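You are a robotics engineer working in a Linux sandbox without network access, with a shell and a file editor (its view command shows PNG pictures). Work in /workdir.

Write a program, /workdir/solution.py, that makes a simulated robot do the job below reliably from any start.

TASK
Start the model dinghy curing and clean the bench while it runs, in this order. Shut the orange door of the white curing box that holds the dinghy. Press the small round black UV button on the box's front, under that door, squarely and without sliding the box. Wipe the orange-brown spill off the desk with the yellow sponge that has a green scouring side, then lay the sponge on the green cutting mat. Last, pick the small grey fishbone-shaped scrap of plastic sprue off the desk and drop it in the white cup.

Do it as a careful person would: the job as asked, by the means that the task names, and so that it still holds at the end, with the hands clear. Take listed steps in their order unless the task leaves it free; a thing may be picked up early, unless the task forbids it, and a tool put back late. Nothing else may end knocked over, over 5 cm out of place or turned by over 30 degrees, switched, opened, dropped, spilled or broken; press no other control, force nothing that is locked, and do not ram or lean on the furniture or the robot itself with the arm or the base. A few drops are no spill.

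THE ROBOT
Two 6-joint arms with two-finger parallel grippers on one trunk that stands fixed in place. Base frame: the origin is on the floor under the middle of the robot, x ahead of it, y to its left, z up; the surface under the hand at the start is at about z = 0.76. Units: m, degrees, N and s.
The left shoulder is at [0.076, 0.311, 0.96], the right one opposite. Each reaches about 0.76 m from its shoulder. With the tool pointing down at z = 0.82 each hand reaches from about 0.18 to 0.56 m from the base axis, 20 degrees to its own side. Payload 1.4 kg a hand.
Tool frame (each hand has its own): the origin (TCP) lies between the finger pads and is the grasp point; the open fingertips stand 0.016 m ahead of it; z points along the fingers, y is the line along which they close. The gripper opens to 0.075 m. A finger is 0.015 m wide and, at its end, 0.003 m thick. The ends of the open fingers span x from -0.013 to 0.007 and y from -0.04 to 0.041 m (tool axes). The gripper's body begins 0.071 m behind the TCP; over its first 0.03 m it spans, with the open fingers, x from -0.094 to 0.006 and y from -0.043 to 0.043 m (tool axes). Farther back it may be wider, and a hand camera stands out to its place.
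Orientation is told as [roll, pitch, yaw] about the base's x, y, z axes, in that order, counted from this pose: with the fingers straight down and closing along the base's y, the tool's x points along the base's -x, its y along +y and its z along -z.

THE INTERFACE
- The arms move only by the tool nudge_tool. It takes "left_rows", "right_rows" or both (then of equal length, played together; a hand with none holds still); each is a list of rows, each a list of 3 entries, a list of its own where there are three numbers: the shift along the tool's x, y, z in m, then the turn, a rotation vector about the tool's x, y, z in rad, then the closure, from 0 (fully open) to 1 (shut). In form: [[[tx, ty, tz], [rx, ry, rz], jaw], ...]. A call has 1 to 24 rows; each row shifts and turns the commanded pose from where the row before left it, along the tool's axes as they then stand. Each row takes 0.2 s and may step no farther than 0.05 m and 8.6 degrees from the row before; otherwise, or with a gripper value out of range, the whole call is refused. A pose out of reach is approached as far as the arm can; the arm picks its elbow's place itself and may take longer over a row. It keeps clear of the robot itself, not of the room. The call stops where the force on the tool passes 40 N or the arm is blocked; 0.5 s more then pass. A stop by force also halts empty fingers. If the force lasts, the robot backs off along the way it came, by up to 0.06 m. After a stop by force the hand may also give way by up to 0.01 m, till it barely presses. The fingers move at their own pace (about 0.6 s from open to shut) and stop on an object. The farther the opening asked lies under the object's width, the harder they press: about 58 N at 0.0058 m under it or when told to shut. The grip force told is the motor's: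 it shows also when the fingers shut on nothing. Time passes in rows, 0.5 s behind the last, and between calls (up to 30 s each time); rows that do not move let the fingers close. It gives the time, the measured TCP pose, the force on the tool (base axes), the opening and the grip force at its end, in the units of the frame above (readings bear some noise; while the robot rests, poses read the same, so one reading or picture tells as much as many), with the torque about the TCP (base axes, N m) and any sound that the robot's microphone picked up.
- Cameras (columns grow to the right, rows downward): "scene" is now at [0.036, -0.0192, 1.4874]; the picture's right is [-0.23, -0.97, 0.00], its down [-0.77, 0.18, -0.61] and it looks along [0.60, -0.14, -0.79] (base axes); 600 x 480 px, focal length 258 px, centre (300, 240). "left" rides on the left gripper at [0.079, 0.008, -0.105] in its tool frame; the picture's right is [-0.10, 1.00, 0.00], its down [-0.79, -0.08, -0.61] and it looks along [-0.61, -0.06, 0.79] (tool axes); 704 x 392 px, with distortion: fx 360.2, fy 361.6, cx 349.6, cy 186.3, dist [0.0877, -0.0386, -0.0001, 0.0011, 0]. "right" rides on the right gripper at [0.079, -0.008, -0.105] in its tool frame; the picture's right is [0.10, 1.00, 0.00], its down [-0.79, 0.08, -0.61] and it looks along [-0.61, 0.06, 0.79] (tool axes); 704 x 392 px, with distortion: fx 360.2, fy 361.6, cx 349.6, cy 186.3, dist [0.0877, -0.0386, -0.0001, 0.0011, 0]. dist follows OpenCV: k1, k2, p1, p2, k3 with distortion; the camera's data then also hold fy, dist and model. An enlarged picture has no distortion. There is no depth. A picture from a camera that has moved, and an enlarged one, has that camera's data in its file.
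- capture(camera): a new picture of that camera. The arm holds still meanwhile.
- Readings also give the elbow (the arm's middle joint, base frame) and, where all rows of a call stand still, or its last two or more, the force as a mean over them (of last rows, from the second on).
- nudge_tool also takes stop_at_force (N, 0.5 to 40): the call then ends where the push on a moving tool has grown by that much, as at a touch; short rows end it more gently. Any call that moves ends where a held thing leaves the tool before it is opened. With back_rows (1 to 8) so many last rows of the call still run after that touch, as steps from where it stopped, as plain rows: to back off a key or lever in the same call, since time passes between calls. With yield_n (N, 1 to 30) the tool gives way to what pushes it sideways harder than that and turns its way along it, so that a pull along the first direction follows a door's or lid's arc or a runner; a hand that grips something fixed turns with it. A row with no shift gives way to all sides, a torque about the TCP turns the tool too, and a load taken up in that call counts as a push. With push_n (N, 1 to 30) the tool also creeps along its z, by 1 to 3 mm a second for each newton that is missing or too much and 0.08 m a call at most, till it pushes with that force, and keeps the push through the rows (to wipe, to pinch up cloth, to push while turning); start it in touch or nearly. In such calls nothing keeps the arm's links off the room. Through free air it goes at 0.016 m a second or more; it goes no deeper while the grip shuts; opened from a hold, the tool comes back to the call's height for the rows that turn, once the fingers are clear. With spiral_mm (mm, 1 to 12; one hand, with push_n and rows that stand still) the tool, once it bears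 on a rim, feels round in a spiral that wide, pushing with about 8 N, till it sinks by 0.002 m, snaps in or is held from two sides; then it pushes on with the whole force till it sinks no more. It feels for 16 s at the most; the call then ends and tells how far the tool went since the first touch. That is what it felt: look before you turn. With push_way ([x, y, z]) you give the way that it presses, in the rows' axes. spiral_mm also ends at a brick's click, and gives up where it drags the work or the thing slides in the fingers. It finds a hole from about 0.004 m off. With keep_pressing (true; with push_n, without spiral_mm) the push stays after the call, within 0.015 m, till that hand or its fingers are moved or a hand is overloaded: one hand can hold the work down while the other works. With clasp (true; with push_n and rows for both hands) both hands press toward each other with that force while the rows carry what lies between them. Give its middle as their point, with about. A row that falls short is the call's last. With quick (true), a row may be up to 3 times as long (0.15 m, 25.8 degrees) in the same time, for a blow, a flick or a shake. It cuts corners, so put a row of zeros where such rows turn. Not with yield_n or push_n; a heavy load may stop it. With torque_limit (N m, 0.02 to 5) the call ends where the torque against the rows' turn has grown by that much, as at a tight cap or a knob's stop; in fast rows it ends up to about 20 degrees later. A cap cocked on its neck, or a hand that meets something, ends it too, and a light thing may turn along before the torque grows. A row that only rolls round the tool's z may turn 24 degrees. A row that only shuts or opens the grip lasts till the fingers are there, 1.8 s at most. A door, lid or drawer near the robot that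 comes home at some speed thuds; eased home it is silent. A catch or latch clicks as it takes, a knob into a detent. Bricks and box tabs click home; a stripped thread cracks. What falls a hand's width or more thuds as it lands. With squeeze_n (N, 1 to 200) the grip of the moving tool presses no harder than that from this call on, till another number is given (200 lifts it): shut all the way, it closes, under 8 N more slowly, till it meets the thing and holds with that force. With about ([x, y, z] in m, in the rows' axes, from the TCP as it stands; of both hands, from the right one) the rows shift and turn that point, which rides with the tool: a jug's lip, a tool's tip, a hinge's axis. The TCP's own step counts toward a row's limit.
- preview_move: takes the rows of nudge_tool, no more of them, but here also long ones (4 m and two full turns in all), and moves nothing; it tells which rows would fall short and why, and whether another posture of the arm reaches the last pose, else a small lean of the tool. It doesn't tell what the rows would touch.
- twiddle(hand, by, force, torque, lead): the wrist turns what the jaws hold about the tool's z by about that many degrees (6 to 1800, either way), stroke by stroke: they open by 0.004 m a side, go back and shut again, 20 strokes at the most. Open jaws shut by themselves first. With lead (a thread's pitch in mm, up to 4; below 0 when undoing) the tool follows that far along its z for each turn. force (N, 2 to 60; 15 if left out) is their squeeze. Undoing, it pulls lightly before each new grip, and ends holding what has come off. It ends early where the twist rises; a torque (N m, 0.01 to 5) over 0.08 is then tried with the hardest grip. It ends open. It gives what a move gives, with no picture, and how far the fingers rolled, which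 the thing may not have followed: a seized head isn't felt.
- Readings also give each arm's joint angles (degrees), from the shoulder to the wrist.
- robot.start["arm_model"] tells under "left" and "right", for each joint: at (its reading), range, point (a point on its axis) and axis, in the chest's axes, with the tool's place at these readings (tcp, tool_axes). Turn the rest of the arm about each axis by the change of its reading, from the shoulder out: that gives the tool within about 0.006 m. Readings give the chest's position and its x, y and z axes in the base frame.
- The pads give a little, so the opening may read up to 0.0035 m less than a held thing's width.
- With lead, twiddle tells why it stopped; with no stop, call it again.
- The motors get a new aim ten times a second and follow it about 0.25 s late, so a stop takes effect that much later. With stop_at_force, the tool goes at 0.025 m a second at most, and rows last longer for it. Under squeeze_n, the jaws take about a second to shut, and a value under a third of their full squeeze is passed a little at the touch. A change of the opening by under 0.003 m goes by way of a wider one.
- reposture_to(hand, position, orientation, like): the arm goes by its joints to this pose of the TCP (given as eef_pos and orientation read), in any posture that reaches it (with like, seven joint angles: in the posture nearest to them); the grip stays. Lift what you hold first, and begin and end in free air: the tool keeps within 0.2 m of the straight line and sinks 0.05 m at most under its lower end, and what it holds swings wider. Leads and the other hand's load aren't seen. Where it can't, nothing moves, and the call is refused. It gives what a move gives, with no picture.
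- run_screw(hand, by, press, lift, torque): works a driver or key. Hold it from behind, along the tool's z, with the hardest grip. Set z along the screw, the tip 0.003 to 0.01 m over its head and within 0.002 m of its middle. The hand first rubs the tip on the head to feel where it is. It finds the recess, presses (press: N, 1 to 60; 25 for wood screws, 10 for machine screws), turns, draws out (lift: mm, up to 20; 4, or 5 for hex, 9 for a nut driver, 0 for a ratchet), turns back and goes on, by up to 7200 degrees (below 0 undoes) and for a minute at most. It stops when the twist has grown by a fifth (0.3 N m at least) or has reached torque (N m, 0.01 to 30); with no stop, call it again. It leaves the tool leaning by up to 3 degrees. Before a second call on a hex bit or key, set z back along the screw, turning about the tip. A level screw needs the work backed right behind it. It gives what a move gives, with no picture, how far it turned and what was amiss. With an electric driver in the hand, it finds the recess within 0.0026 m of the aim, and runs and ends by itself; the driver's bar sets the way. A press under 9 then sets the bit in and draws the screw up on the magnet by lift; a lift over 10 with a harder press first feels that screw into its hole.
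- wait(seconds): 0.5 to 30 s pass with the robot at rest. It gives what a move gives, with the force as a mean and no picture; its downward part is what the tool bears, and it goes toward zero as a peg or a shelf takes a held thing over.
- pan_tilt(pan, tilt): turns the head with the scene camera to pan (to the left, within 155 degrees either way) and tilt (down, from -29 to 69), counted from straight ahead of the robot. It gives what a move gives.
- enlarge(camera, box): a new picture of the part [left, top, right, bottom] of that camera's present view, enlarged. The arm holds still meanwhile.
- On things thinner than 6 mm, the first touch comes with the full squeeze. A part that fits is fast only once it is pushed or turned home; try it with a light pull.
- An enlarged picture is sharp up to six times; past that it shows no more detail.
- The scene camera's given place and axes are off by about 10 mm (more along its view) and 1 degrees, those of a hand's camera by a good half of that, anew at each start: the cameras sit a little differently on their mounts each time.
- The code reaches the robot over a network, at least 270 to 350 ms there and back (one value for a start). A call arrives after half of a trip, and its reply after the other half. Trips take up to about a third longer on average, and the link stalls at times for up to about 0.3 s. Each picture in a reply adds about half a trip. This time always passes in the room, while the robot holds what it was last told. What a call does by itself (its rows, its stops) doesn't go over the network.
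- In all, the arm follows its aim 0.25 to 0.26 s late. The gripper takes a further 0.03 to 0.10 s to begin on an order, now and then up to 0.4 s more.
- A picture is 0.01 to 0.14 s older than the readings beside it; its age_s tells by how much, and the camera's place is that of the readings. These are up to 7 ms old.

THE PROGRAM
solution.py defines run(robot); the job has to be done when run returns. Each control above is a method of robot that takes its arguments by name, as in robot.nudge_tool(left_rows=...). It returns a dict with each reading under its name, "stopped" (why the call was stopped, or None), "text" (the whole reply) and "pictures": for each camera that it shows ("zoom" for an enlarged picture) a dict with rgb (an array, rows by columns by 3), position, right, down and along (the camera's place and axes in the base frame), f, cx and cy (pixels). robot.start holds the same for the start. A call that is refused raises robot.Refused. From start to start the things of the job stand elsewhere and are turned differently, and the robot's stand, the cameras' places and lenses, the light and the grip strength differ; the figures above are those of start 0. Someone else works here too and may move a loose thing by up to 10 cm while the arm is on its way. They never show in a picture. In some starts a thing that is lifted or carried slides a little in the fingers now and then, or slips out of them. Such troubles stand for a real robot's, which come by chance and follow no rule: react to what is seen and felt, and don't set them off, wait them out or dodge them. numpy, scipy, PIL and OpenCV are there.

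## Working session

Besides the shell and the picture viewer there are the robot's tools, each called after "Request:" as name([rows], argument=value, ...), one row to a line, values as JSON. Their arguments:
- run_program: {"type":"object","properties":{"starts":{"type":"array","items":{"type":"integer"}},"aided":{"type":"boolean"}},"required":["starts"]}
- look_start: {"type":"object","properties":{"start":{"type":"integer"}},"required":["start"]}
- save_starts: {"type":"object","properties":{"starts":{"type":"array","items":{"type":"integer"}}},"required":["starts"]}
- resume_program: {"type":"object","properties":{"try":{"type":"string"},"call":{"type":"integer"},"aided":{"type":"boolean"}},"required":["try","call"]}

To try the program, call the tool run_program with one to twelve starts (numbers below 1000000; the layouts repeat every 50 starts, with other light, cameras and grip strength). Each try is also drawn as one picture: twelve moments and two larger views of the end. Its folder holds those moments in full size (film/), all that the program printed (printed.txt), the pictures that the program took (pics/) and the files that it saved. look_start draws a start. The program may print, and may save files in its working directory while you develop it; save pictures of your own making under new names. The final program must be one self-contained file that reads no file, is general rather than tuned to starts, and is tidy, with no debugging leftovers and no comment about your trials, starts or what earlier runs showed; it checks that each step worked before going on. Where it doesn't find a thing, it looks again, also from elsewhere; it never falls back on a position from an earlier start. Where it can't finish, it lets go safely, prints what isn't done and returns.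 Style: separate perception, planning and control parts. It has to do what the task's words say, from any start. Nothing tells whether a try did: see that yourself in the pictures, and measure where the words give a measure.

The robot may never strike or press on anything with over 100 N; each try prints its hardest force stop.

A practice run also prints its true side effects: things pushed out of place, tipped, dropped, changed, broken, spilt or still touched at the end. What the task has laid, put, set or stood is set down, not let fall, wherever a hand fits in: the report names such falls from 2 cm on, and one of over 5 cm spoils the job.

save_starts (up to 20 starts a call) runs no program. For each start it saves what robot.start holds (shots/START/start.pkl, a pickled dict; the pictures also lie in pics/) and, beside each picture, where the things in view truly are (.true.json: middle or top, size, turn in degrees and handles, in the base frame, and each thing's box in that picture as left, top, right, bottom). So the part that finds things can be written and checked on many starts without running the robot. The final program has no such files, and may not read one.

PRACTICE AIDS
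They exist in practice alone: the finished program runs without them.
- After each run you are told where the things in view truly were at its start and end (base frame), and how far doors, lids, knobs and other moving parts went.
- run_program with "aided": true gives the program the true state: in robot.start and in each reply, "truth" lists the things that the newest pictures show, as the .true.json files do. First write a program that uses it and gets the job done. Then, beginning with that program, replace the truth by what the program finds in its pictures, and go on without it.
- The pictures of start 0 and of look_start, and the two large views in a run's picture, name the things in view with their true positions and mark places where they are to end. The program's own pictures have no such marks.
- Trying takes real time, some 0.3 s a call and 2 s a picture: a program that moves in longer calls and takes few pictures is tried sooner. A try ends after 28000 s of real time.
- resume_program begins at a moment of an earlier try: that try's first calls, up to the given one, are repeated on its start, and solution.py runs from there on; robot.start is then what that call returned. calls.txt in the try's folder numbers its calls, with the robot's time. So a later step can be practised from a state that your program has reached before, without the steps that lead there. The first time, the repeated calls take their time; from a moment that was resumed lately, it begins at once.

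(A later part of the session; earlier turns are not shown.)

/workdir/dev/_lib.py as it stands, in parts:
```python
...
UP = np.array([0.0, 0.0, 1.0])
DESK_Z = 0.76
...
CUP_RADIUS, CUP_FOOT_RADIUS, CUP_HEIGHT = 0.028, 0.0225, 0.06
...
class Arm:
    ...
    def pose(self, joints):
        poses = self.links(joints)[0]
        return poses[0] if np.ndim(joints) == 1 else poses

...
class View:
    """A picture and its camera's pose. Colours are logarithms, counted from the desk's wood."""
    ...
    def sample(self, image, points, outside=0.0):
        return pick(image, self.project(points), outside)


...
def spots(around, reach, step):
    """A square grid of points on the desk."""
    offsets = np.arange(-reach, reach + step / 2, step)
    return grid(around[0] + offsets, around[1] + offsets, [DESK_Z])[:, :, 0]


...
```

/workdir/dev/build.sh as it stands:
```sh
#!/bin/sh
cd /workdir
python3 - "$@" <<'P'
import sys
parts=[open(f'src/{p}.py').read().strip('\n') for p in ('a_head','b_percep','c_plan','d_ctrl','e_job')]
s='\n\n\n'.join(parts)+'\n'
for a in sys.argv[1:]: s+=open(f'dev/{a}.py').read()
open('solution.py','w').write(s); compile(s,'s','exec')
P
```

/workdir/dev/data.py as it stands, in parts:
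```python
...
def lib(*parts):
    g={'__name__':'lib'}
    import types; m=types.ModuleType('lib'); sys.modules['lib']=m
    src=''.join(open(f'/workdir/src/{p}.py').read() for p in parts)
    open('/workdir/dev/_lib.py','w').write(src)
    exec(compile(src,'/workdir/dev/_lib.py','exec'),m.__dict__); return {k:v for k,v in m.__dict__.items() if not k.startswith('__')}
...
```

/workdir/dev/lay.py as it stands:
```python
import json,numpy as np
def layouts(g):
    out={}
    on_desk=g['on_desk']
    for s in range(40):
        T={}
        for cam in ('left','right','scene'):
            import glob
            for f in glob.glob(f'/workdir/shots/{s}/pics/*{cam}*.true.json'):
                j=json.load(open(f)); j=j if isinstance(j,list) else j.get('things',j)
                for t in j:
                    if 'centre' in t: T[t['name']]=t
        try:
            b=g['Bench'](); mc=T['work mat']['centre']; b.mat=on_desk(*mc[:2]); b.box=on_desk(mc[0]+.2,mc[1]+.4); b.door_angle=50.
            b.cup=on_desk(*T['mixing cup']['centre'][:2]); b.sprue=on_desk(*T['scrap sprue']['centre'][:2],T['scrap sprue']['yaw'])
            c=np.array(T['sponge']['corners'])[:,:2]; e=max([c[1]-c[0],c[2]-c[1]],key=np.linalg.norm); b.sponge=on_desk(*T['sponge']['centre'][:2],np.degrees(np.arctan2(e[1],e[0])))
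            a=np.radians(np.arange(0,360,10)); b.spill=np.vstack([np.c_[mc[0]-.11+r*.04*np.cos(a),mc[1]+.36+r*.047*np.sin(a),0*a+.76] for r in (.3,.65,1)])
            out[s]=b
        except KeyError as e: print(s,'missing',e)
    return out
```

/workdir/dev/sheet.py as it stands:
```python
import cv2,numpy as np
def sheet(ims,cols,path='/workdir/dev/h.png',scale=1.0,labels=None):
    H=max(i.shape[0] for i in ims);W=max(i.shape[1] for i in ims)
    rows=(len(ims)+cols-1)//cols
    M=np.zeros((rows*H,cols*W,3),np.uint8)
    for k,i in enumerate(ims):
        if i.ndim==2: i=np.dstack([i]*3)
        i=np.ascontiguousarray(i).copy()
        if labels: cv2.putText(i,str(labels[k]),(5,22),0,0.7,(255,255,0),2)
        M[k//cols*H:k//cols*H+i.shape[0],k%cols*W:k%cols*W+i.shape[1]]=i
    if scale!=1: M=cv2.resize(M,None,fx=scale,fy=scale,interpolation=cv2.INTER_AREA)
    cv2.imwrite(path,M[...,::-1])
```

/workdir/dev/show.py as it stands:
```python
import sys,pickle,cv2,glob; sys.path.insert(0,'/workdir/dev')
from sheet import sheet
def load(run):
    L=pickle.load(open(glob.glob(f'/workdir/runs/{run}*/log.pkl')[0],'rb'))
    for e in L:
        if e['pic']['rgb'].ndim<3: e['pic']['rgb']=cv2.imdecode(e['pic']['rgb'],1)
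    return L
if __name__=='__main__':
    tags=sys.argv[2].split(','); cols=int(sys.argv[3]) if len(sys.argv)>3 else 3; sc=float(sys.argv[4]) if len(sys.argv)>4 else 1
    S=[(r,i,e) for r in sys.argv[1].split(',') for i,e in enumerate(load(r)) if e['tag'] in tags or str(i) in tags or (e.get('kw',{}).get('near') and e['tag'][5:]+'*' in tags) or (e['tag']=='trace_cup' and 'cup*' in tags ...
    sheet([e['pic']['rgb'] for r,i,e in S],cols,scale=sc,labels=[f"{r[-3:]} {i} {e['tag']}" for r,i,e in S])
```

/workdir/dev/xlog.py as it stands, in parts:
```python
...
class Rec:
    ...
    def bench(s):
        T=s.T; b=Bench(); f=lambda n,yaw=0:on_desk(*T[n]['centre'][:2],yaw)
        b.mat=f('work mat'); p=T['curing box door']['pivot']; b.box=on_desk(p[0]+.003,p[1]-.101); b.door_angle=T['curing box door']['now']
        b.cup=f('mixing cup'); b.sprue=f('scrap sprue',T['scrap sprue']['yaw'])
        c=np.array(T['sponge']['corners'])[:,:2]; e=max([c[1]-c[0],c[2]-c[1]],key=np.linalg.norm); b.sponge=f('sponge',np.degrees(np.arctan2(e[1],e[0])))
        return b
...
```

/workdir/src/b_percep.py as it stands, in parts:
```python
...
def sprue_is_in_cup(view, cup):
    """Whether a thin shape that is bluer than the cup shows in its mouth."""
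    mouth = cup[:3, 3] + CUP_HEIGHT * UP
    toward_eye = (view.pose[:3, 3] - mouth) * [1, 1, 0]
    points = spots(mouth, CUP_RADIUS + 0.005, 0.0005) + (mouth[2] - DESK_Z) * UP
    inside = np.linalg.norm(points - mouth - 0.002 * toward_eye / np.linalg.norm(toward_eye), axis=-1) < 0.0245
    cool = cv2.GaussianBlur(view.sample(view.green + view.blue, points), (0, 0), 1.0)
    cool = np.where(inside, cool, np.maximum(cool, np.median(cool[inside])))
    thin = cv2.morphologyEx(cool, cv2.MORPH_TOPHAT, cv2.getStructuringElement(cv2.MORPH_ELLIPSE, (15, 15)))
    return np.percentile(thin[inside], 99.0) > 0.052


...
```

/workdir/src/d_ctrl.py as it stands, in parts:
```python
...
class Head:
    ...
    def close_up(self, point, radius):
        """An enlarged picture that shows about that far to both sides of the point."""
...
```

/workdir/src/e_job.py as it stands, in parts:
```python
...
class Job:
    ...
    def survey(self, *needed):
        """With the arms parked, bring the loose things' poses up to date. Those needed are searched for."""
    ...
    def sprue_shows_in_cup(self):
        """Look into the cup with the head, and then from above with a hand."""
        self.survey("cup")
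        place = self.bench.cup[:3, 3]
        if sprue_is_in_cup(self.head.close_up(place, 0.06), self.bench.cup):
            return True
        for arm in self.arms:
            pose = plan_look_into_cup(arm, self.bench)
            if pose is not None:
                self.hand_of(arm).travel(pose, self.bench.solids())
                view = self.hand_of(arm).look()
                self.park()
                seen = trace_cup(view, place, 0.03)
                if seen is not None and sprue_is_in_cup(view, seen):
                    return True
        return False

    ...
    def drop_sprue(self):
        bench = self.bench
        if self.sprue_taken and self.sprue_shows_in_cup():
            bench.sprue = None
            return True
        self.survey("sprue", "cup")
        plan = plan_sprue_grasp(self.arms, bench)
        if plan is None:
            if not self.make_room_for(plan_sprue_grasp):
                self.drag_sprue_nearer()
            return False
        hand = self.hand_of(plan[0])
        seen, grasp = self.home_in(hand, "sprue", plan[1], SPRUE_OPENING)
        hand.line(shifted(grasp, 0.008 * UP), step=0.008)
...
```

View /workdir/dev/h.png

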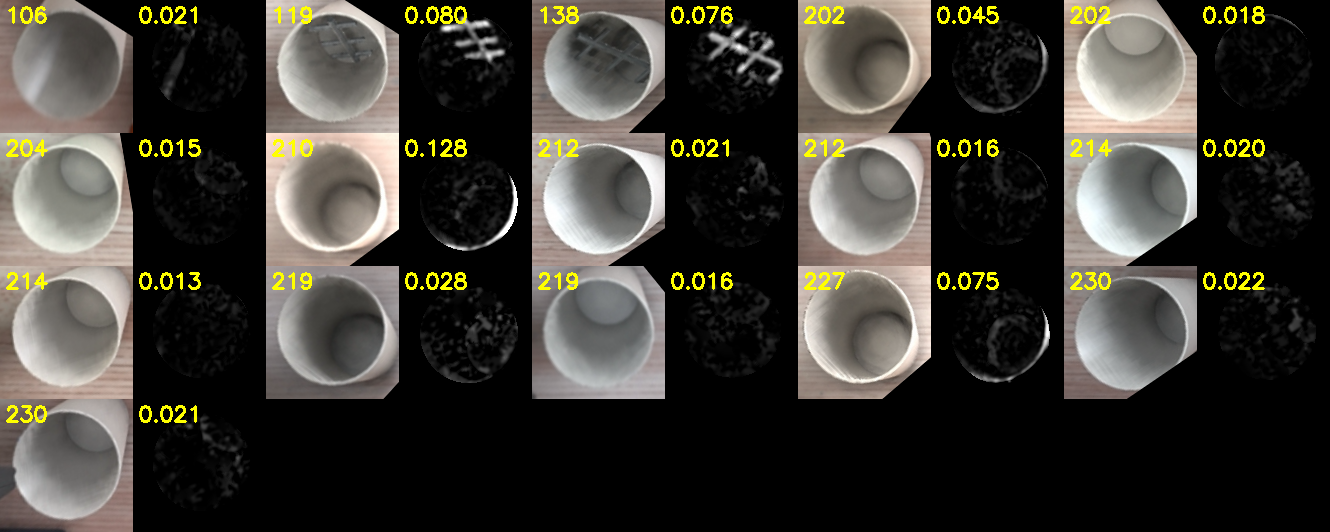

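```bash
cd /workdir; cat > dev/r15.py <<'E'
import sys,glob,pickle; sys.path.insert(0,'/workdir/dev')
from data import *
from show import load
g=lib('a_head','b_percep'); globals().update(g)
def score(view,cup,rad,clip,bright):
    mouth = cup[:3, 3] + CUP_HEIGHT * UP
    toward_eye = (view.pose[:3, 3] - mouth) * [1, 1, 0]
    points = spots(mouth, CUP_RADIUS + 0.005, 0.0005) + (mouth[2] - DESK_Z) * UP
    inside = np.linalg.norm(points - mouth - 0.002 * toward_eye / np.linalg.norm(toward_eye), axis=-1) < rad
    light=view.sample(view.light,points)
    if clip: inside &= cv2.dilate(view.sample(view.rgb.max(-1),points),np.ones((5,5)))<clip
    if bright: inside &= cv2.dilate(light,np.ones((5,5)))<np.median(light[inside])+bright
    cool = cv2.GaussianBlur(view.sample(view.green + view.blue, points), (0, 0), 1.0)
    cool = np.where(inside, cool, np.maximum(cool, np.median(cool[inside])))
    thin = cv2.morphologyEx(cool, cv2.MORPH_TOPHAT, cv2.getStructuringElement(cv2.MORPH_ELLIPSE, (15, 15)))
    return np.percentile(thin[inside], 99.0)
V=[]
for d in sorted(glob.glob('/workdir/runs/0[23]*_start*')):
    try: L=load(d.split('/')[-1])
    except Exception: continue
    I=[i for i,e in enumerate(L) if e['tag']=='incup']
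    for i in I:
        e=L[i]; later=any(x['tag']=='find_sprue' and x['kw'].get('near') for x in L[i:])
        neg=later or d[-12:] in('030_start210','030_start227')
        V.append((d[-12:],e['pic']['rgb'].shape[1]==704,neg,View(e['pic'],e['pose']),e['cup']))
for var in [(.0245,0,0),(.0245,240,0),(.0225,0,0),(.0225,240,0),(.0245,0,.3),(.0245,0,.2),(.0235,240,.3),(.021,0,0)]:
    print(var)
    for hand in (False,True):
        S=lambda neg: np.sort([score(v,c,*var) for d,h,n,v,c in V if h==hand and n==neg]).round(3)
        P,N=S(False),S(True); print('  ','hand' if hand else 'head','pos',len(P),P[:8],'neg',len(N),N[::-1][:5])
E
python3 dev/r15.py
```

```text
(0.0245, 0, 0)
   head pos 71 [0.034 0.045 0.053 0.061 0.064 0.068 0.07  0.07 ] neg 8 [0.023 0.02  0.017 0.016 0.016]
   hand pos 3 [0.021 0.076 0.08 ] neg 13 [0.128 0.075 0.045 0.028 0.022]
(0.0245, 240, 0)
   head pos 71 [0.034 0.045 0.048 0.061 0.064 0.069 0.07  0.07 ] neg 8 [0.023 0.02  0.017 0.016 0.015]
   hand pos 3 [0.021 0.076 0.081] neg 13 [0.029 0.028 0.022 0.022 0.021]
(0.0225, 0, 0)
   head pos 71 [0.034 0.041 0.044 0.063 0.064 0.069 0.07  0.071] neg 8 [0.023 0.018 0.017 0.017 0.014]
   hand pos 3 [0.019 0.077 0.082] neg 13 [0.056 0.043 0.033 0.028 0.023]
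(0.0225, 240, 0)
   head pos 71 [0.034 0.041 0.044 0.063 0.064 0.069 0.07  0.071] neg 8 [0.023 0.018 0.017 0.017 0.014]
   hand pos 3 [0.019 0.077 0.082] neg 13 [0.028 0.028 0.023 0.022 0.022]
(0.0245, 0, 0.3)
   head pos 71 [0.034 0.046 0.047 0.058 0.065 0.068 0.07  0.071] neg 8 [0.024 0.017 0.017 0.017 0.015]
   hand pos 3 [0.016 0.079 0.084] neg 13 [0.028 0.024 0.023 0.023 0.023]
(0.0245, 0, 0.2)
   head pos 71 [0.025 0.044 0.047 0.058 0.065 0.065 0.067 0.07 ] neg 8 [0.025 0.018 0.017 0.015 0.015]
   hand pos 3 [0.018 0.081 0.085] neg 13 [0.028 0.024 0.023 0.023 0.023]
(0.0235, 240, 0.3)
   head pos 71 [0.035 0.046 0.048 0.058 0.065 0.068 0.071 0.071] neg 8 [0.024 0.017 0.017 0.016 0.015]
   hand pos 3 [0.015 0.08  0.085] neg 13 [0.028 0.024 0.023 0.023 0.023]
(0.021, 0, 0)
   head pos 71 [0.016 0.026 0.032 0.06  0.062 0.063 0.064 0.064] neg 8 [0.023 0.017 0.017 0.017 0.014]
   hand pos 3 [0.019 0.078 0.078] neg 13 [0.028 0.026 0.024 0.023 0.022]
```

```bash
cd /workdir; awk '/== wipe_and/{f=1} f' runs/030_start230/log.txt | head -34 | cut -c1-150; cat runs/030_start230/printed.txt; ls runs/030_start230/film; grep -l "lost what" runs/0[12]*/printed.txt
```

```text
== wipe_and_lay_sponge t112 call 63
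 #23 t112 cup [580.2 -99.2 760. ] 0 0.87
 #24 t112 sponge [365.   -4.6 760. ] 13 0.82
 #25 t112 sprue [399.9 203.2 760. ] 45 0.08
   65 ope l t116.4 pos [ 199.9  531.4 1008.3] err [-0.6 -0.2 -4.2] F [0.6, 0.2, -1.7] gap 0.0748 0.1
   67 fol l t125.7 pos [355.1  -6.4 858.1] err [-0.3  0.4  1.1] F [-2.3, 5.5, 0.1] gap 0.0748 0.1
 #26 t126 cup [581.3 -99.4 760. ] 0 0.93
 #27 t126 sponge* [364.9  -6.2 763. ] 12 0.99
   70 fol l t128.6 pos [356.4  -9.7 833.7] err [ 1.3 -1.4  5.7] F [-0.8, -0.7, 3.0] gap 0.0748 0.0
 #28 t129 sponge* [365.4  -6.2 762.2] 12 1.00
   72 fol l t131.3 pos [364.1  -9.4 797. ] err [-1.4 -3.2  8.8] F [-0.9, 0.4, 3.2] gap 0.0748 0.6
   73 set l t132.3 pos [364.9  -4.9 790.4] err [-0.5  1.3  2.2] F [-3.8, 3.1, 4.2] gap 0.0748 0.5
   74 shu l t137.0 pos [367.4  -5.4 792.3] err [2.  0.8 4.1] F [-1.9, 1.8, 3.8] gap 0.0341 9.2
   76 fol l t145.6 pos [295.  173.7 813. ] err [-2.6 -2.  -1.2] F [3.5, -1.3, -0.8] gap 0.0079 9.6
!! Trouble wipe_and_lay_sponge the left hand has lost what it held
== let_go t146 call 76
   77 ope l t147.3 pos [295.4 174.5 813.3] err [-2.2 -1.2 -0.9] F [0.3, -0.1, -0.1] gap 0.075 0.0
   78 fol l t148.8 pos [299.  174.6 827.7] err [-3.3 -1.6 -4.3] F [-3.5, 1.1, -1.7] gap 0.075 0.1
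   79 fol l t152.1 pos [ 203.   530.6 1009. ] err [ 2.6 -1.1 -3.4] F [-0.5, -2.5, -3.2] gap 0.075 0.1
== wipe_and_lay_sponge t152 call 79
 #29 t152 cup [580.2 -99.2 760. ] 0 0.87
 #30 t152 sponge [300.8 159.1 760. ] 10 0.86
 #31 t152 sprue [399.8 203.2 760. ] 45 0.08
 #32 wet 46
   82 ope l t155.4 pos [ 203.1  530.7 1009.4] err [ 2.7 -1.  -3. ] F [0.8, -0.7, -1.1] gap 0.075 0.0
   83 fol l t158.9 pos [309.8 164.1 859.1] err [-0.7  3.3  2.2] F [-6.8, 2.9, 0.7] gap 0.075 0.1
 #33 t159 cup [581.1 -99.6 760. ] 0 0.90
 #34 t159 sponge* [295.4 160.2 763. ] 10 0.97
   86 fol l t161.7 pos [306.7 163.5 832.5] err [1.5 1.5 4.6] F [1.4, 0.2, 2.1] gap 0.075 0.0
 #35 t162 sponge* [296.1 159.9 762.4] 10 0.95
   88 fol l t164.4 pos [297.1 160.1 792.4] err [1.1 0.2 3.9] F [-0.4, -0.6, 1.7] gap 0.075 0.0
   89 set l t165.6 pos [295.4 160.3 788.8] err [-0.7  0.4  0.3] F [-3.7, 2.0, 1.9] gap 0.075 0.0
   90 shu l t170.1 pos [294.6 159.5 791.8] err [-1.4 -0.4  3.4] F [0.5, 0.5, 4.2] gap 0.0378 9.6
   91 fol l t174.6 pos [234.1 122.1 810.4] err [-0.7 -1.  -3.3] F [3.1, -1.5, -1.3] gap 0.0329 9.8
Trouble: the left hand has lost what it held
Trouble: the left arm was stopped: out of reach
Trouble: the left hand has lost what it held
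All done.
00_0s.png
01_14s.png
02_41s.png
03_62s.png
04_89s.png
05_105s.png
06_137s.png
07_162s.png
08_213s.png
09_260s.png
10_328s.png
11_380s.png
```

```bash
cd /workdir; python3 - <<'E'
p='src/b_percep.py'; s=open(p).read()
s=s.replace('''    """Whether a thin shape that is bluer than the cup shows in its mouth."""''','''    """Whether a thin shape that is bluer than the cup shows in its mouth. The bright rim is left out."""''')
s=s.replace('''< 0.0245
    cool =''','''< 0.0245
    light = view.sample(view.light, points)
    inside &= cv2.dilate(light, np.ones((5, 5))) < np.median(light[inside]) + 0.3
    cool =''')
s=s.replace("99.0) > 0.052","99.0) > 0.045")
open(p,'w').write(s)
p='src/e_job.py'; s=open(p).read()
s=s.replace('''        """Look into the cup with the head, and then from above with a hand."""
        self.survey("cup")
        place = self.bench.cup[:3, 3]
        if sprue_is_in_cup(self.head.close_up(place, 0.06), self.bench.cup):
            return True
''','''        """Unless the sprue is seen on the desk, look into the cup: with the head, then from above with a hand."""
        self.bench.sprue = None
        self.survey("cup")
        if self.bench.sprue is not None:
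            return False
        place = self.bench.cup[:3, 3]
        if sprue_is_in_cup(self.head.close_up(place, 0.06), self.bench.cup):
            return True
''')
s=s.replace('''        if self.sprue_taken and self.sprue_shows_in_cup():
            bench.sprue = None
            return True
''','''        if self.sprue_taken and self.sprue_shows_in_cup():
            return True
''')
open(p,'w').write(s)
E
cat > dev/r16.py <<'E'
# scores of the desk search for the sprue once it truly lies in the cup
import glob,re,numpy as np
S=[]
for d in sorted(glob.glob('/workdir/runs/0[23]*_start*')):
    try: L=open(d+'/log.txt').read().splitlines()
    except Exception: continue
    I=[i for i,l in enumerate(L) if l.startswith('== drop_sprue')]
    if not I or d[-12:] in('030_start210','030_start227') or not any('incup True' in l for l in L[I[-1]:]): continue
    for l in L[I[-1]:]:
        m=re.search(r' sprue (None|\[.*\] \S+) ?(\S*)$',l)
        if m: S.append((float(m[2] or 0),m[1],d[-12:]))
print(len(S),sorted(S)[::-1][:8])
E
python3 dev/r16.py
```

```text
216 [(0.04, 'None', '030_start230'), (0.04, 'None', '030_start214'), (0.04, 'None', '030_start212'), (0.04, 'None', '030_start202'), (0.04, 'None', '029_start162'), (0.04, 'None', '028_start175'), (0.04, 'None', '028_start160'), (0.04, 'None', '028_start153')]
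```

```bash
cd /workdir; export OMP_NUM_THREADS=1 OPENBLAS_NUM_THREADS=1; python3 dev/fake.py 'range(40)' 1 0; dev/build.sh harness full slip
```

```text
13 ok box [0.65 0.22] cup [-180. -205.] [] {} {'there is no way to carry the sponge': 1}
40 of 40 time [231. 278.] cpu [2. 5.]
```

Request:
run_program(starts=[210,227,263,286,267,281])

```text
start 210: the program ran to its end; ended at 452 s after 206 calls; force stops 0; side effects: mixing cup was pushed out of place; mixing cup is still touched; picture: runs/031_start210/film.png
truly, at the start (base frame, m): curing box door middle [0.566, 0.154, 0.881], turned to 50.0 degrees (shut 0.0, open 110.0); curing box start button middle [0.648, 0.055, 0.787], slid to -0.0 (shut 0.0, open 0.002); sponge middle [0.32, -0.076, 0.776]; work mat top [0.45, -0.28, 0.763], turned -90.0 degrees; scrap sprue middle [0.524, 0.194, 0.762], turned -16.0 degrees; mixing cup middle [0.448, -0.001, 0.79], turned 128.0 degrees; work mat middle [0.45, -0.28, 0.761], turned -90.0 degrees
truly, at the end (base frame, m): curing box door middle [0.566, 0.154, 0.881], turned to 50.0 degrees (shut 0.0, open 110.0); curing box start button middle [0.648, 0.055, 0.787], slid to -0.0 (shut 0.0, open 0.002); sponge middle [0.401, -0.205, 0.779]; work mat top [0.45, -0.28, 0.763], turned -90.0 degrees; scrap sprue middle [0.524, 0.194, 0.762], turned -16.0 degrees; mixing cup middle [0.212, 0.525, 0.977], turned -178.0 degrees; work mat middle [0.45, -0.28, 0.761], turned -90.0 degrees
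truly, parts that move: curing box door turns from 0 (shut) to 110 (open) degrees: 50 at the start, 50 to 50 on the way, 50 at the end; curing box start button slides from 0 (shut) to 2 (open) mm: -0 at the start, -0 to -0 on the way, -0 at the end; parts scale tare button slides from 0 (shut) to 2 (open) mm: -0 at the start, -0 to -0 on the way, -0 at the end; charger start button slides from 0 (shut) to 2 (open) mm: -0 at the start, -0 to -0 on the way, -0 at the end
Trouble: the cup is not where it was
Trouble: forced: lost
Trouble: not found: cup
Trouble: the UV light is not to be started with the door open
Trouble: not found: cup
Trouble: forced: lost
Trouble: not found: cup
Trouble: not found: cup
Not done: shut the door; press the UV button; drop the sprue in the cup; put the cup back

start 227: the program ran to its end; ended at 401 s after 201 calls; force stops 0; side effects: none; picture: runs/031_start227/film.png
truly, at the start (base frame, m): curing box door middle [0.566, 0.154, 0.881], turned to 50.0 degrees (shut 0.0, open 110.0); sponge middle [0.286, -0.048, 0.776]; work mat top [0.45, -0.28, 0.763], turned -90.0 degrees; scrap sprue middle [0.471, 0.214, 0.762], turned 150.0 degrees; mixing cup middle [0.463, 0.046, 0.79], turned 50.0 degrees; work mat middle [0.45, -0.28, 0.761], turned -90.0 degrees
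truly, at the end (base frame, m): curing box door middle [0.646, 0.116, 0.881], turned to 0.0 degrees (shut 0.0, open 110.0); curing box start button middle [0.648, 0.055, 0.787], slid to -0.0 (shut 0.0, open 0.002); sponge middle [0.453, -0.279, 0.779]; work mat top [0.45, -0.28, 0.763], turned -90.0 degrees; scrap sprue middle [0.468, 0.046, 0.788], turned 165.0 degrees; mixing cup middle [0.466, 0.045, 0.79], turned 50.0 degrees; work mat middle [0.45, -0.28, 0.761], turned -90.0 degrees
truly, parts that move: curing box door turns from 0 (shut) to 110 (open) degrees: 50 at the start, -0 to 50 on the way, 0 at the end; curing box start button slides from 0 (shut) to 2 (open) mm: -0 at the start, -0 to 1.5 on the way, -0 at the end; parts scale tare button slides from 0 (shut) to 2 (open) mm: -0 at the start, -0 to -0 on the way, -0 at the end; charger start button slides from 0 (shut) to 2 (open) mm: -0 at the start, -0 to -0 on the way, -0 at the end
Trouble: forced: lost
Trouble: forced: lost
Trouble: the left hand has lost what it held
All done.

start 263: the program ran to its end; ended at 433 s after 224 calls; force stops 0; side effects: none; picture: runs/031_start263/film.png
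truly, at the start (base frame, m): curing box door middle [0.566, 0.254, 0.881], turned to 50.0 degrees (shut 0.0, open 110.0); curing box start button middle [0.648, 0.155, 0.787], slid to -0.0 (shut 0.0, open 0.002); sponge middle [0.367, 0.036, 0.776]; work mat top [0.45, -0.18, 0.763], turned -90.0 degrees; scrap sprue middle [0.492, 0.293, 0.762], turned -112.0 degrees; mixing cup middle [0.47, 0.015, 0.79], turned -49.0 degrees; work mat middle [0.45, -0.18, 0.761], turned -90.0 degrees
truly, at the end (base frame, m): curing box door middle [0.646, 0.216, 0.881], turned to 0.0 degrees (shut 0.0, open 110.0); sponge middle [0.415, -0.101, 0.779]; work mat top [0.45, -0.18, 0.763], turned -90.0 degrees; scrap sprue middle [0.475, 0.013, 0.788], turned 129.0 degrees; mixing cup middle [0.474, 0.015, 0.79], turned -50.0 degrees; spare rudder middle [0.4, -0.78, 0.762], turned -90.0 degrees
truly, parts that move: curing box door turns from 0 (shut) to 110 (open) degrees: 50 at the start, -0 to 50 on the way, 0 at the end; curing box start button slides from 0 (shut) to 2 (open) mm: -0 at the start, -0 to 1.5 on the way, -0 at the end; parts scale tare button slides from 0 (shut) to 2 (open) mm: -0 at the start, -0 to -0 on the way, -0 at the end; charger start button slides from 0 (shut) to 2 (open) mm: -0 at the start, -0 to -0 on the way, -0 at the end
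Trouble: forced: lost
Trouble: the cup is not where it was
Trouble: forced: lost
Trouble: the left hand has lost what it held
All done.

start 286: the program ran to its end; ended at 399 s after 209 calls; force stops 0; side effects: none; picture: runs/031_start286/film.png
truly, at the start (base frame, m): curing box door middle [0.616, 0.204, 0.881], turned to 50.0 degrees (shut 0.0, open 110.0); curing box start button middle [0.698, 0.105, 0.787], slid to -0.0 (shut 0.0, open 0.002); sponge middle [0.377, 0.009, 0.776]; work mat top [0.5, -0.23, 0.763], turned -90.0 degrees; scrap sprue middle [0.505, 0.243, 0.762], turned -117.0 degrees; mixing cup middle [0.475, 0.019, 0.79], turned 91.0 degrees; work mat middle [0.5, -0.23, 0.761], turned -90.0 degrees
truly, at the end (base frame, m): curing box door middle [0.696, 0.166, 0.881], turned to 0.0 degrees (shut 0.0, open 110.0); curing box start button middle [0.698, 0.105, 0.787], slid to -0.0 (shut 0.0, open 0.002); sponge middle [0.39, -0.02, 0.792]; work mat top [0.5, -0.23, 0.763], turned -90.0 degrees; scrap sprue middle [0.481, 0.012, 0.788], turned 131.0 degrees; mixing cup middle [0.479, 0.013, 0.79], turned 90.0 degrees
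truly, parts that move: curing box door turns from 0 (shut) to 110 (open) degrees: 50 at the start, -0 to 50 on the way, 0 at the end; curing box start button slides from 0 (shut) to 2 (open) mm: -0 at the start, -0 to 1.5 on the way, -0 at the end; parts scale tare button slides from 0 (shut) to 2 (open) mm: -0 at the start, -0 to -0 on the way, -0 at the end; charger start button slides from 0 (shut) to 2 (open) mm: -0 at the start, -0 to -0 on the way, -0 at the end
Trouble: forced: lost
Trouble: forced: lost
Trouble: not found: sponge
Trouble: the left hand has lost what it held
Not done: wipe the spill and lay the sponge on the mat

start 267: the program ran to its end; ended at 322 s after 168 calls; force stops 0; side effects: none; picture: runs/031_start267/film.png
truly, at the start (base frame, m): curing box door middle [0.516, 0.254, 0.881], turned to 50.0 degrees (shut 0.0, open 110.0); sponge middle [0.254, 0.049, 0.776]; work mat top [0.4, -0.18, 0.763], turned -90.0 degrees; scrap sprue middle [0.234, 0.274, 0.762], turned -22.0 degrees; mixing cup middle [0.564, -0.035, 0.79], turned -103.0 degrees; work mat middle [0.4, -0.18, 0.761], turned -90.0 degrees; resin dinghy middle [0.69, 0.22, 0.823], turned -90.0 degrees; curing box middle [0.69, 0.22, 0.855], turned -90.0 degrees
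truly, at the end (base frame, m): curing box door middle [0.596, 0.216, 0.881], turned to 0.0 degrees (shut 0.0, open 110.0); sponge middle [0.367, -0.105, 0.779]; work mat top [0.4, -0.18, 0.763], turned -90.0 degrees; scrap sprue middle [0.562, -0.035, 0.787], turned 149.0 degrees; mixing cup middle [0.565, -0.036, 0.79], turned -103.0 degrees; spare rudder middle [0.35, -0.78, 0.762], turned -90.0 degrees
truly, parts that move: curing box door turns from 0 (shut) to 110 (open) degrees: 50 at the start, -0 to 50 on the way, 0 at the end; curing box start button slides from 0 (shut) to 2 (open) mm: -0 at the start, -0 to 1.5 on the way, -0 at the end; parts scale tare button slides from 0 (shut) to 2 (open) mm: -0 at the start, -0 to -0 on the way, -0 at the end; charger start button slides from 0 (shut) to 2 (open) mm: -0 at the start, -0 to -0 on the way, -0 at the end
Trouble: forced: lost
Trouble: the left hand has lost what it held
All done.

start 281: the program ran to its end; ended at 452 s after 235 calls; force stops 0; side effects: none; picture: runs/031_start281/film.png
truly, at the start (base frame, m): curing box door middle [0.566, 0.204, 0.881], turned to 50.0 degrees (shut 0.0, open 110.0); curing box start button middle [0.648, 0.105, 0.787], slid to -0.0 (shut 0.0, open 0.002); sponge middle [0.291, -0.018, 0.776]; work mat top [0.45, -0.23, 0.763], turned -90.0 degrees; scrap sprue middle [0.305, 0.24, 0.762], turned 117.0 degrees; mixing cup middle [0.462, 0.075, 0.79], turned -91.0 degrees; work mat middle [0.45, -0.23, 0.761], turned -90.0 degrees
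truly, at the end (base frame, m): curing box door middle [0.646, 0.166, 0.881], turned to 0.0 degrees (shut 0.0, open 110.0); curing box start button middle [0.648, 0.105, 0.787], slid to -0.0 (shut 0.0, open 0.002); sponge middle [0.449, -0.229, 0.779]; work mat top [0.45, -0.23, 0.763], turned -90.0 degrees; scrap sprue middle [0.467, 0.09, 0.793], turned -95.0 degrees; mixing cup middle [0.467, 0.08, 0.79], turned -89.0 degrees; spare rudder middle [0.4, -0.83, 0.762], turned -90.0 degrees; work mat middle [0.45, -0.23, 0.761], turned -90.0 degrees
truly, parts that move: curing box door turns from 0 (shut) to 110 (open) degrees: 50 at the start, -0 to 50 on the way, 0 at the end; curing box start button slides from 0 (shut) to 2 (open) mm: -0 at the start, -0 to 1.5 on the way, -0 at the end; parts scale tare button slides from 0 (shut) to 2 (open) mm: -0 at the start, -0 to -0 on the way, -0 at the end; charger start button slides from 0 (shut) to 2 (open) mm: -0 at the start, -0 to -0 on the way, -0 at the end
Trouble: forced: lost
Trouble: forced: lost
Trouble: the left hand has lost what it held
All done.
```

```bash
cd /workdir; awk '/== move_cup/{f=1} f' runs/031_start210/log.txt | head -48 | cut -c1-150; echo ------; grep -n "FORCED SLIP sponge" -B12 -A14 runs/031_start286/log.txt | cut -c1-150
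```

```text
== move_cup t41 call 22
   23 ope l t44.3 pos [ 208.9  530.3 1010.3] err [ 0.9  2.2 -1.6] F [2.2, 0.2, 1.6] gap 0.0749 0.1
   24 fol l t49.0 pos [396.9  -2.7 866.4] err [-1.8  2.1  1.6] F [-1.9, 2.9, -0.1] gap 0.0749 0.1
 #9 t49 _cup* None -0.04
!! Trouble move_cup the cup is not where it was
!! Trouble shut_door the cup is not where it was
== let_go t49 call 25
   26 ope l t50.8 pos [396.9  -2.8 866.5] err [-1.8  2.   1.7] F [-3.4, 3.7, 0.4] gap 0.0749 0.2
   27 fol l t52.9 pos [376.4  -0.9 903.7] err [-0.6  1.7 -8.6] F [0.9, 0.6, -2.6] gap 0.0749 0.0
   28 fol l t57.2 pos [ 209.4  531.7 1011. ] err [ 1.3  3.6 -0.9] F [2.4, 2.4, 1.2] gap 0.0749 0.1
== shut_door t57 call 28
 #10 t57 door_angle 49.75 
 #11 t57 cup [492.7 -63.7 760. ] 0 0.83
 #12 t57 sponge [310.3 -78.3 760. ] -10 0.85
 #13 t57 sprue [521.9 188.3 760. ] -17 0.09
== move_cup t57 call 30
   31 ope l t60.2 pos [ 209.3  531.7 1010.9] err [ 1.2  3.6 -1. ] F [1.6, 1.8, 1.1] gap 0.0749 0.1
   32 fol l t65.0 pos [437.5 -61.6 858.9] err [-3.7  2.   2.3] F [-6.4, 7.5, -1.5] gap 0.0749 0.0
 #14 t65 _cup* [492.8 -59.4 758.6] 0 0.54
   34 fol l t67.1 pos [463.9 -58.3 840.1] err [-3.2  1.1  3.6] F [-8.6, 8.3, 0.4] gap 0.0749 0.0
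 #15 t67 _cup* [493.6 -57.  757.9] 0 0.68
   36 fol l t69.8 pos [489.8 -57.4 809. ] err [-3.8 -0.4  4.2] F [-6.2, 5.2, 1.1] gap 0.0749 0.1
   38 set l t72.0 pos [494.2 -57.8 804.9] err [ 0.5 -0.8  0.1] F [-5.8, 4.2, -0.2] gap 0.0749 0.0
   39 shu l t75.0 pos [495.2 -57.4 802.8] err [ 1.5 -0.4 -2. ] F [-4.7, 4.2, 0.2] gap 0.0531 9.0
!! FORCED SLIP cup [468. -71. 804.]
   43 fol l t86.7 pos [467.9 -71.7 877. ] err [0. 0. 0.] F [3.7, -3.8, -0.3] gap 0.0464 0.0
!! Trouble move_cup forced: lost
!! Trouble shut_door forced: lost
== let_go t87 call 43
   44 fol l t92.7 pos [469.3 -73.9 807.6] err [ 1.4 -2.2  6.7] F [-8.6, 9.8, -0.5] gap 0.016 0.1
   45 ope l t98.8 pos [471.  -76.9 811.6] err [ 3.1 -5.1 10.8] F [1.6, -1.2, 2.5] gap 0.0281 0.1
   46 fol l t101.4 pos [437.9 -77.7 875.8] err [ 1.  -1.2 -5.2] F [-3.3, 3.6, -2.6] gap 0.0282 0.0
   47 fol l t106.6 pos [ 207.5  527.7 1010.3] err [-0.6 -0.3 -1.5] F [3.9, 4.5, 3.8] gap 0.0282 0.0
   48 ren l t107.7 pos [ 207.7  526.4 1009.9] err [-0.3 -1.6 -1.9] F [-1.5, 0.0, -1.9] gap 0.0285 0.0
== shut_door t108 call 48
 #16 t108 door_angle 49.75 
 #17 t108 cup None 0.35
 #18 t108 sponge [310.3 -78.3 760. ] -10 0.84
 #19 t108 sprue [521.9 188.3 760. ] -17 0.09
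 #20 t108 cup None 0.33
 #21 t108 cup None 0.29
 #22 t116 cup None 0.41
 #23 t121 cup None 0.36
   63 fol l t125.3 pos [ 328.9  192.4 1010.5] err [-1.4  1.6 -1. ] F [-1.4, 0.7, -0.1] gap 0.0292 0.1
   65 fol l t129.7 pos [ 208.2  528.4 1011.6] err [ 0.2  0.4 -0.2] F [-0.6, -1.5, -1.8] gap 0.0292 0.1
 #24 t130 cup None 0.33
   66 fol l t134.5 pos [ 252.7  131.3 1012.5] err [1.8 0.2 1.1] F [0.2, -1.1, 0.9] gap 0.0296 0.0
   68 fol l t140.1 pos [ 207.1  527.  1010.4] err [-0.9 -1.  -1.4] F [-1.8, -3.9, -3.3] gap 0.03 0.0
------
121- #40 t186 cup None 0.31
122- #41 t186 sponge* [370.8   3.5 760.5] 29 0.94
123-   102 fol l t189.0 pos [347.4 -14.2 822.5] err [-0.1 -4.5  6. ] F [-1.3, -2.1, 1.5] gap 0.0747 0.0
124- #42 t189 sponge* [371.8   5.3 760.5] 29 0.95
125-   104 fol l t191.7 pos [369.    2.2 794.6] err [-2.8 -3.1  8.1] F [-0.5, 0.1, 2.2] gap 0.0748 0.1
126-   105 set l t192.8 pos [372.    4.2 784.5] err [ 0.2 -1.  -2. ] F [-3.5, 3.6, 1.6] gap 0.0747 0.0
127-   106 shu l t197.7 pos [372.6   5.4 782.6] err [ 0.8  0.2 -3.9] F [-2.0, 1.2, 0.7] gap 0.0255 9.3
128-   107 fol l t202.2 pos [351.3 110.9 802.2] err [ 0.2 -1.7 -2.4] F [3.9, -4.3, -3.5] gap 0.0255 9.2
129- #43 t202 cup [478.5   7.6 760. ] 0 0.80
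130-   110 fol l t212.4 pos [426.1 143.  782.1] err [ -1.2 -10.    7.5] F [-4.2, -1.3, 2.8] gap 0.0255 9.5
131-   111 fol l t217.1 pos [455.2 181.1 805.2] err [-2.1 -1.8  0.6] F [-1.5, -1.2, -2.0] gap 0.0255 9.6
132- #44 wet 0
133:!! FORCED SLIP sponge [378.   4. 809.]
134-   116 fol l t231.7 pos [376.1   9.3 876. ] err [0. 0. 0.] F [-0.1, -0.3, -1.4] gap 0.0 0.1
135-!! Trouble wipe_and_lay_sponge forced: lost
136-== let_go t232 call 116
137-   117 ope l t233.3 pos [376.1   9.2 876.1] err [ 0.  -0.1  0.1] F [-0.3, -0.4, -1.4] gap 0.0751 0.0
138-   118 fol l t235.8 pos [353.3  34.2 945.9] err [-2.3 -2.9  0.7] F [-0.7, -0.5, -1.3] gap 0.0751 0.0
139-   119 fol l t239.8 pos [ 212.4  508.6 1008. ] err [-1.6 -4.1 -4.4] F [-0.9, -1.0, -3.6] gap 0.0751 0.0
140-   120 ren l t241.0 pos [ 213.2  511.7 1012.8] err [-0.8 -0.9  0.5] F [-1.9, -2.4, -3.4] gap 0.0751 0.2
141-== wipe_and_lay_sponge t241 call 120
142- #45 t241 cup [478.3   7.6 760. ] 0 0.75
143- #46 t241 sponge None 0.06
144- #47 t241 sprue [506.4 238.3 760. ] 63 0.08
145- #48 t241 sponge None 0.07
146- #49 t241 sponge None 0.07
147- #50 t248 sponge None 0.07
```

```bash
cd /workdir; cat > dev/r17.py <<'E'
import glob,re,numpy as np
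G={'sponge':[],'cup':[],'sprue':[]}
for d in sorted(glob.glob('/workdir/runs/0[23]*_start*')):
    try: L=open(d+'/log.txt').read().splitlines()
    except Exception: continue
    step=None; hold=None
    for l in L:
        w=l.split()
        if l.startswith('=='): step=w[1]; hold=hold if step=='aim_at_cup' else None
        if 'FORCED' in l: hold=None
        m=re.search(r'^\s+\d+ (\w+) [lr] t.* gap (\S+) (\S+)$',l)
        if not m: continue
        if m[1]=='shu' and step in('wipe_and_lay_sponge','move_cup','drop_sprue'):
            hold=[]; G[dict(wipe_and_lay_sponge='sponge',move_cup='cup',drop_sprue='sprue')[step]].append((d[-12:],hold))
        if m[1]=='ope': hold=None
        if hold is not None: hold.append((float(m[2]),float(m[3])))
for k,v in G.items():
    print(k,len(v),'first gap',np.percentile([h[0][0] for d,h in v],[0,5,25,50,75,100]).round(4),'min force',sorted((min(f for g,f in h),d) for d,h in v)[:4])
    print('   lowest',sorted((h[0][0],min(g for g,f in h),d) for d,h in v)[:8]); print('   shrink',sorted(((round(h[0][0]-min(g for g,f in h),4),d) for d,h in v),reverse=True)[:8])
E
python3 dev/r17.py; python3 dev/show.py 031_start286 42,43,44,46 2 0.8
```

```text
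sponge 57 first gap [0.0255 0.0292 0.0317 0.0336 0.0364 0.0395] min force [(8.1, '027_start127'), (8.2, '028_start160'), (8.4, '028_start175'), (8.4, '029_start159')]
   lowest [(0.0255, 0.0255, '031_start286'), (0.0284, 0.026, '028_start150'), (0.029, 0.0252, '029_start154'), (0.0292, 0.0261, '028_start158'), (0.0301, 0.0271, '027_start131'), (0.0302, 0.0276, '027_start132'), (0.0302, 0.0302, '030_start204'), (0.0306, 0.0274, '030_start212')]
   shrink [(0.0262, '030_start230'), (0.0054, '031_start227'), (0.0054, '030_start227'), (0.0049, '030_start230'), (0.0048, '028_start155'), (0.0047, '030_start210'), (0.0045, '031_start210'), (0.0044, '030_start219')]
cup 60 first gap [0.05   0.0503 0.0521 0.0528 0.0534 0.0541] min force [(3.3, '031_start281'), (4.6, '028_start171'), (4.6, '031_start227'), (4.9, '028_start179')]
   lowest [(0.05, 0.0498, '028_start165'), (0.05, 0.05, '029_start159'), (0.05, 0.05, '029_start159'), (0.0503, 0.0503, '027_start134'), (0.0503, 0.0503, '028_start165'), (0.0507, 0.0507, '031_start281'), (0.0508, 0.0508, '028_start161'), (0.051, 0.051, '027_start128')]
   shrink [(0.0011, '031_start281'), (0.0011, '030_start202'), (0.0006, '028_start153'), (0.0005, '028_start183'), (0.0003, '028_start161'), (0.0002, '029_start152'), (0.0002, '028_start165'), (0.0002, '028_start158')]
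sprue 54 first gap [0.0248 0.0249 0.025  0.0251 0.0252 0.0256] min force [(15.5, '027_start117'), (15.5, '029_start156'), (15.6, '027_start138'), (15.6, '028_start158')]
   lowest [(0.0248, 0.0248, '029_start154'), (0.0248, 0.0248, '031_start263'), (0.0249, 0.0249, '027_start127'), (0.0249, 0.0249, '027_start128'), (0.0249, 0.0249, '028_start158'), (0.0249, 0.0249, '029_start157'), (0.0249, 0.0249, '030_start202'), (0.0249, 0.0249, '030_start210')]
   shrink [(0.0, '031_start286'), (0.0, '031_start286'), (0.0, '031_start281'), (0.0, '031_start281'), (0.0, '031_start267'), (0.0, '031_start267'), (0.0, '031_start263'), (0.0, '031_start263')]
```

View /workdir/dev/h.png

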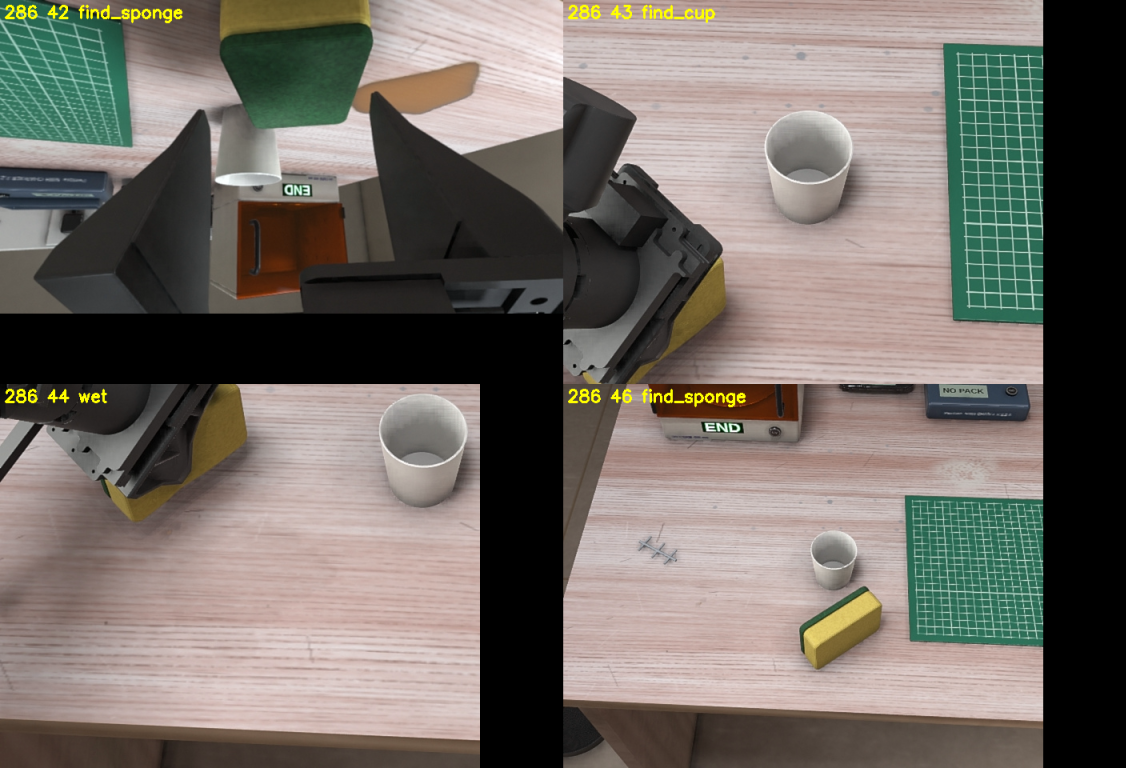

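```bash
cd /workdir; for d in runs/00*_start* runs/01[0-4]*_start*; do [ -f $d/solution.py ] && echo $d $(grep -o 'grip("sponge"[^)]*)\|grip([0-9.]*)\|SPONGE_GRIP_HEIGHT[A-Z_, ]* = [0-9., ]*' $d/solution.py | tr '\n' ' '); done | head -30; ls runs/ | head -40 | tr '\n' ' '; ls runs/031_start286; cat > dev/r18.py <<'E'
import sys,glob; sys.path.insert(0,'/workdir/dev')
from show import *
ims=[];lab=[]
for r in '028_start150 029_start154 028_start158 027_start131 030_start204 030_start212 028_start155 030_start230 031_start227 031_start263 031_start267 031_start281'.split():
    L=load(r); I=[i for i,e in enumerate(L) if e['tag']=='wet']
    ims.append(cv2.resize(L[I[1]]['pic']['rgb'],(400,320))); lab.append(r[-3:])
sheet(ims,4,labels=lab,scale=0.85)
E
python3 dev/r18.py
```

```text
runs/004_start25
runs/005_start3
runs/006_start11
runs/006_start4
runs/006_start6
runs/006_start8
runs/007_start37
runs/008_start37
runs/009_start50
runs/009_start52
runs/009_start53
runs/009_start57
runs/010_start51
runs/010_start54
runs/010_start55
runs/010_start56
runs/010_start58
runs/010_start59
runs/010_start60
runs/010_start61
runs/010_start62
runs/010_start63
runs/010_start64
runs/010_start65
runs/011_start67 SPONGE_GRIP_HEIGHT = 0.026 grip(8.0) grip(15.0)
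runs/012_start66 SPONGE_GRIP_HEIGHT = 0.026 grip(8.0) grip(15.0) grip(20.0)
runs/012_start68 SPONGE_GRIP_HEIGHT = 0.026 grip(8.0) grip(15.0) grip(20.0)
runs/013_start66 SPONGE_GRIP_HEIGHT = 0.026 grip(8.0) grip(15.0) grip(20.0)
runs/013_start69 SPONGE_GRIP_HEIGHT = 0.026 grip(8.0) grip(15.0) grip(20.0)
runs/014_start66 SPONGE_GRIP_HEIGHT, SPONGE_LIFT = 0.026, 0.022 grip("sponge", 15.0, 0.025, 0.068)
002_start1 004_start25 005_start3 006_start11 006_start4 006_start6 006_start8 007_start37 008_start37 009_start50 009_start52 009_start53 009_start57 010_start51 010_start54 010_start55 010_start56 010_start58 010_start59 010_start60 010_start61 010_start62 010_start63 010_start64 010_start65 011_start67 012_start66 012_start68 013_start66 013_start69 014_start66 014_start68 014_start69 015_start68 016_start68 017_start68 018_start70 018_start71 018_start72 018_start73 calls.txt
film
film.png
log.pkl
log.txt
pics
printed.txt
solution.py
```

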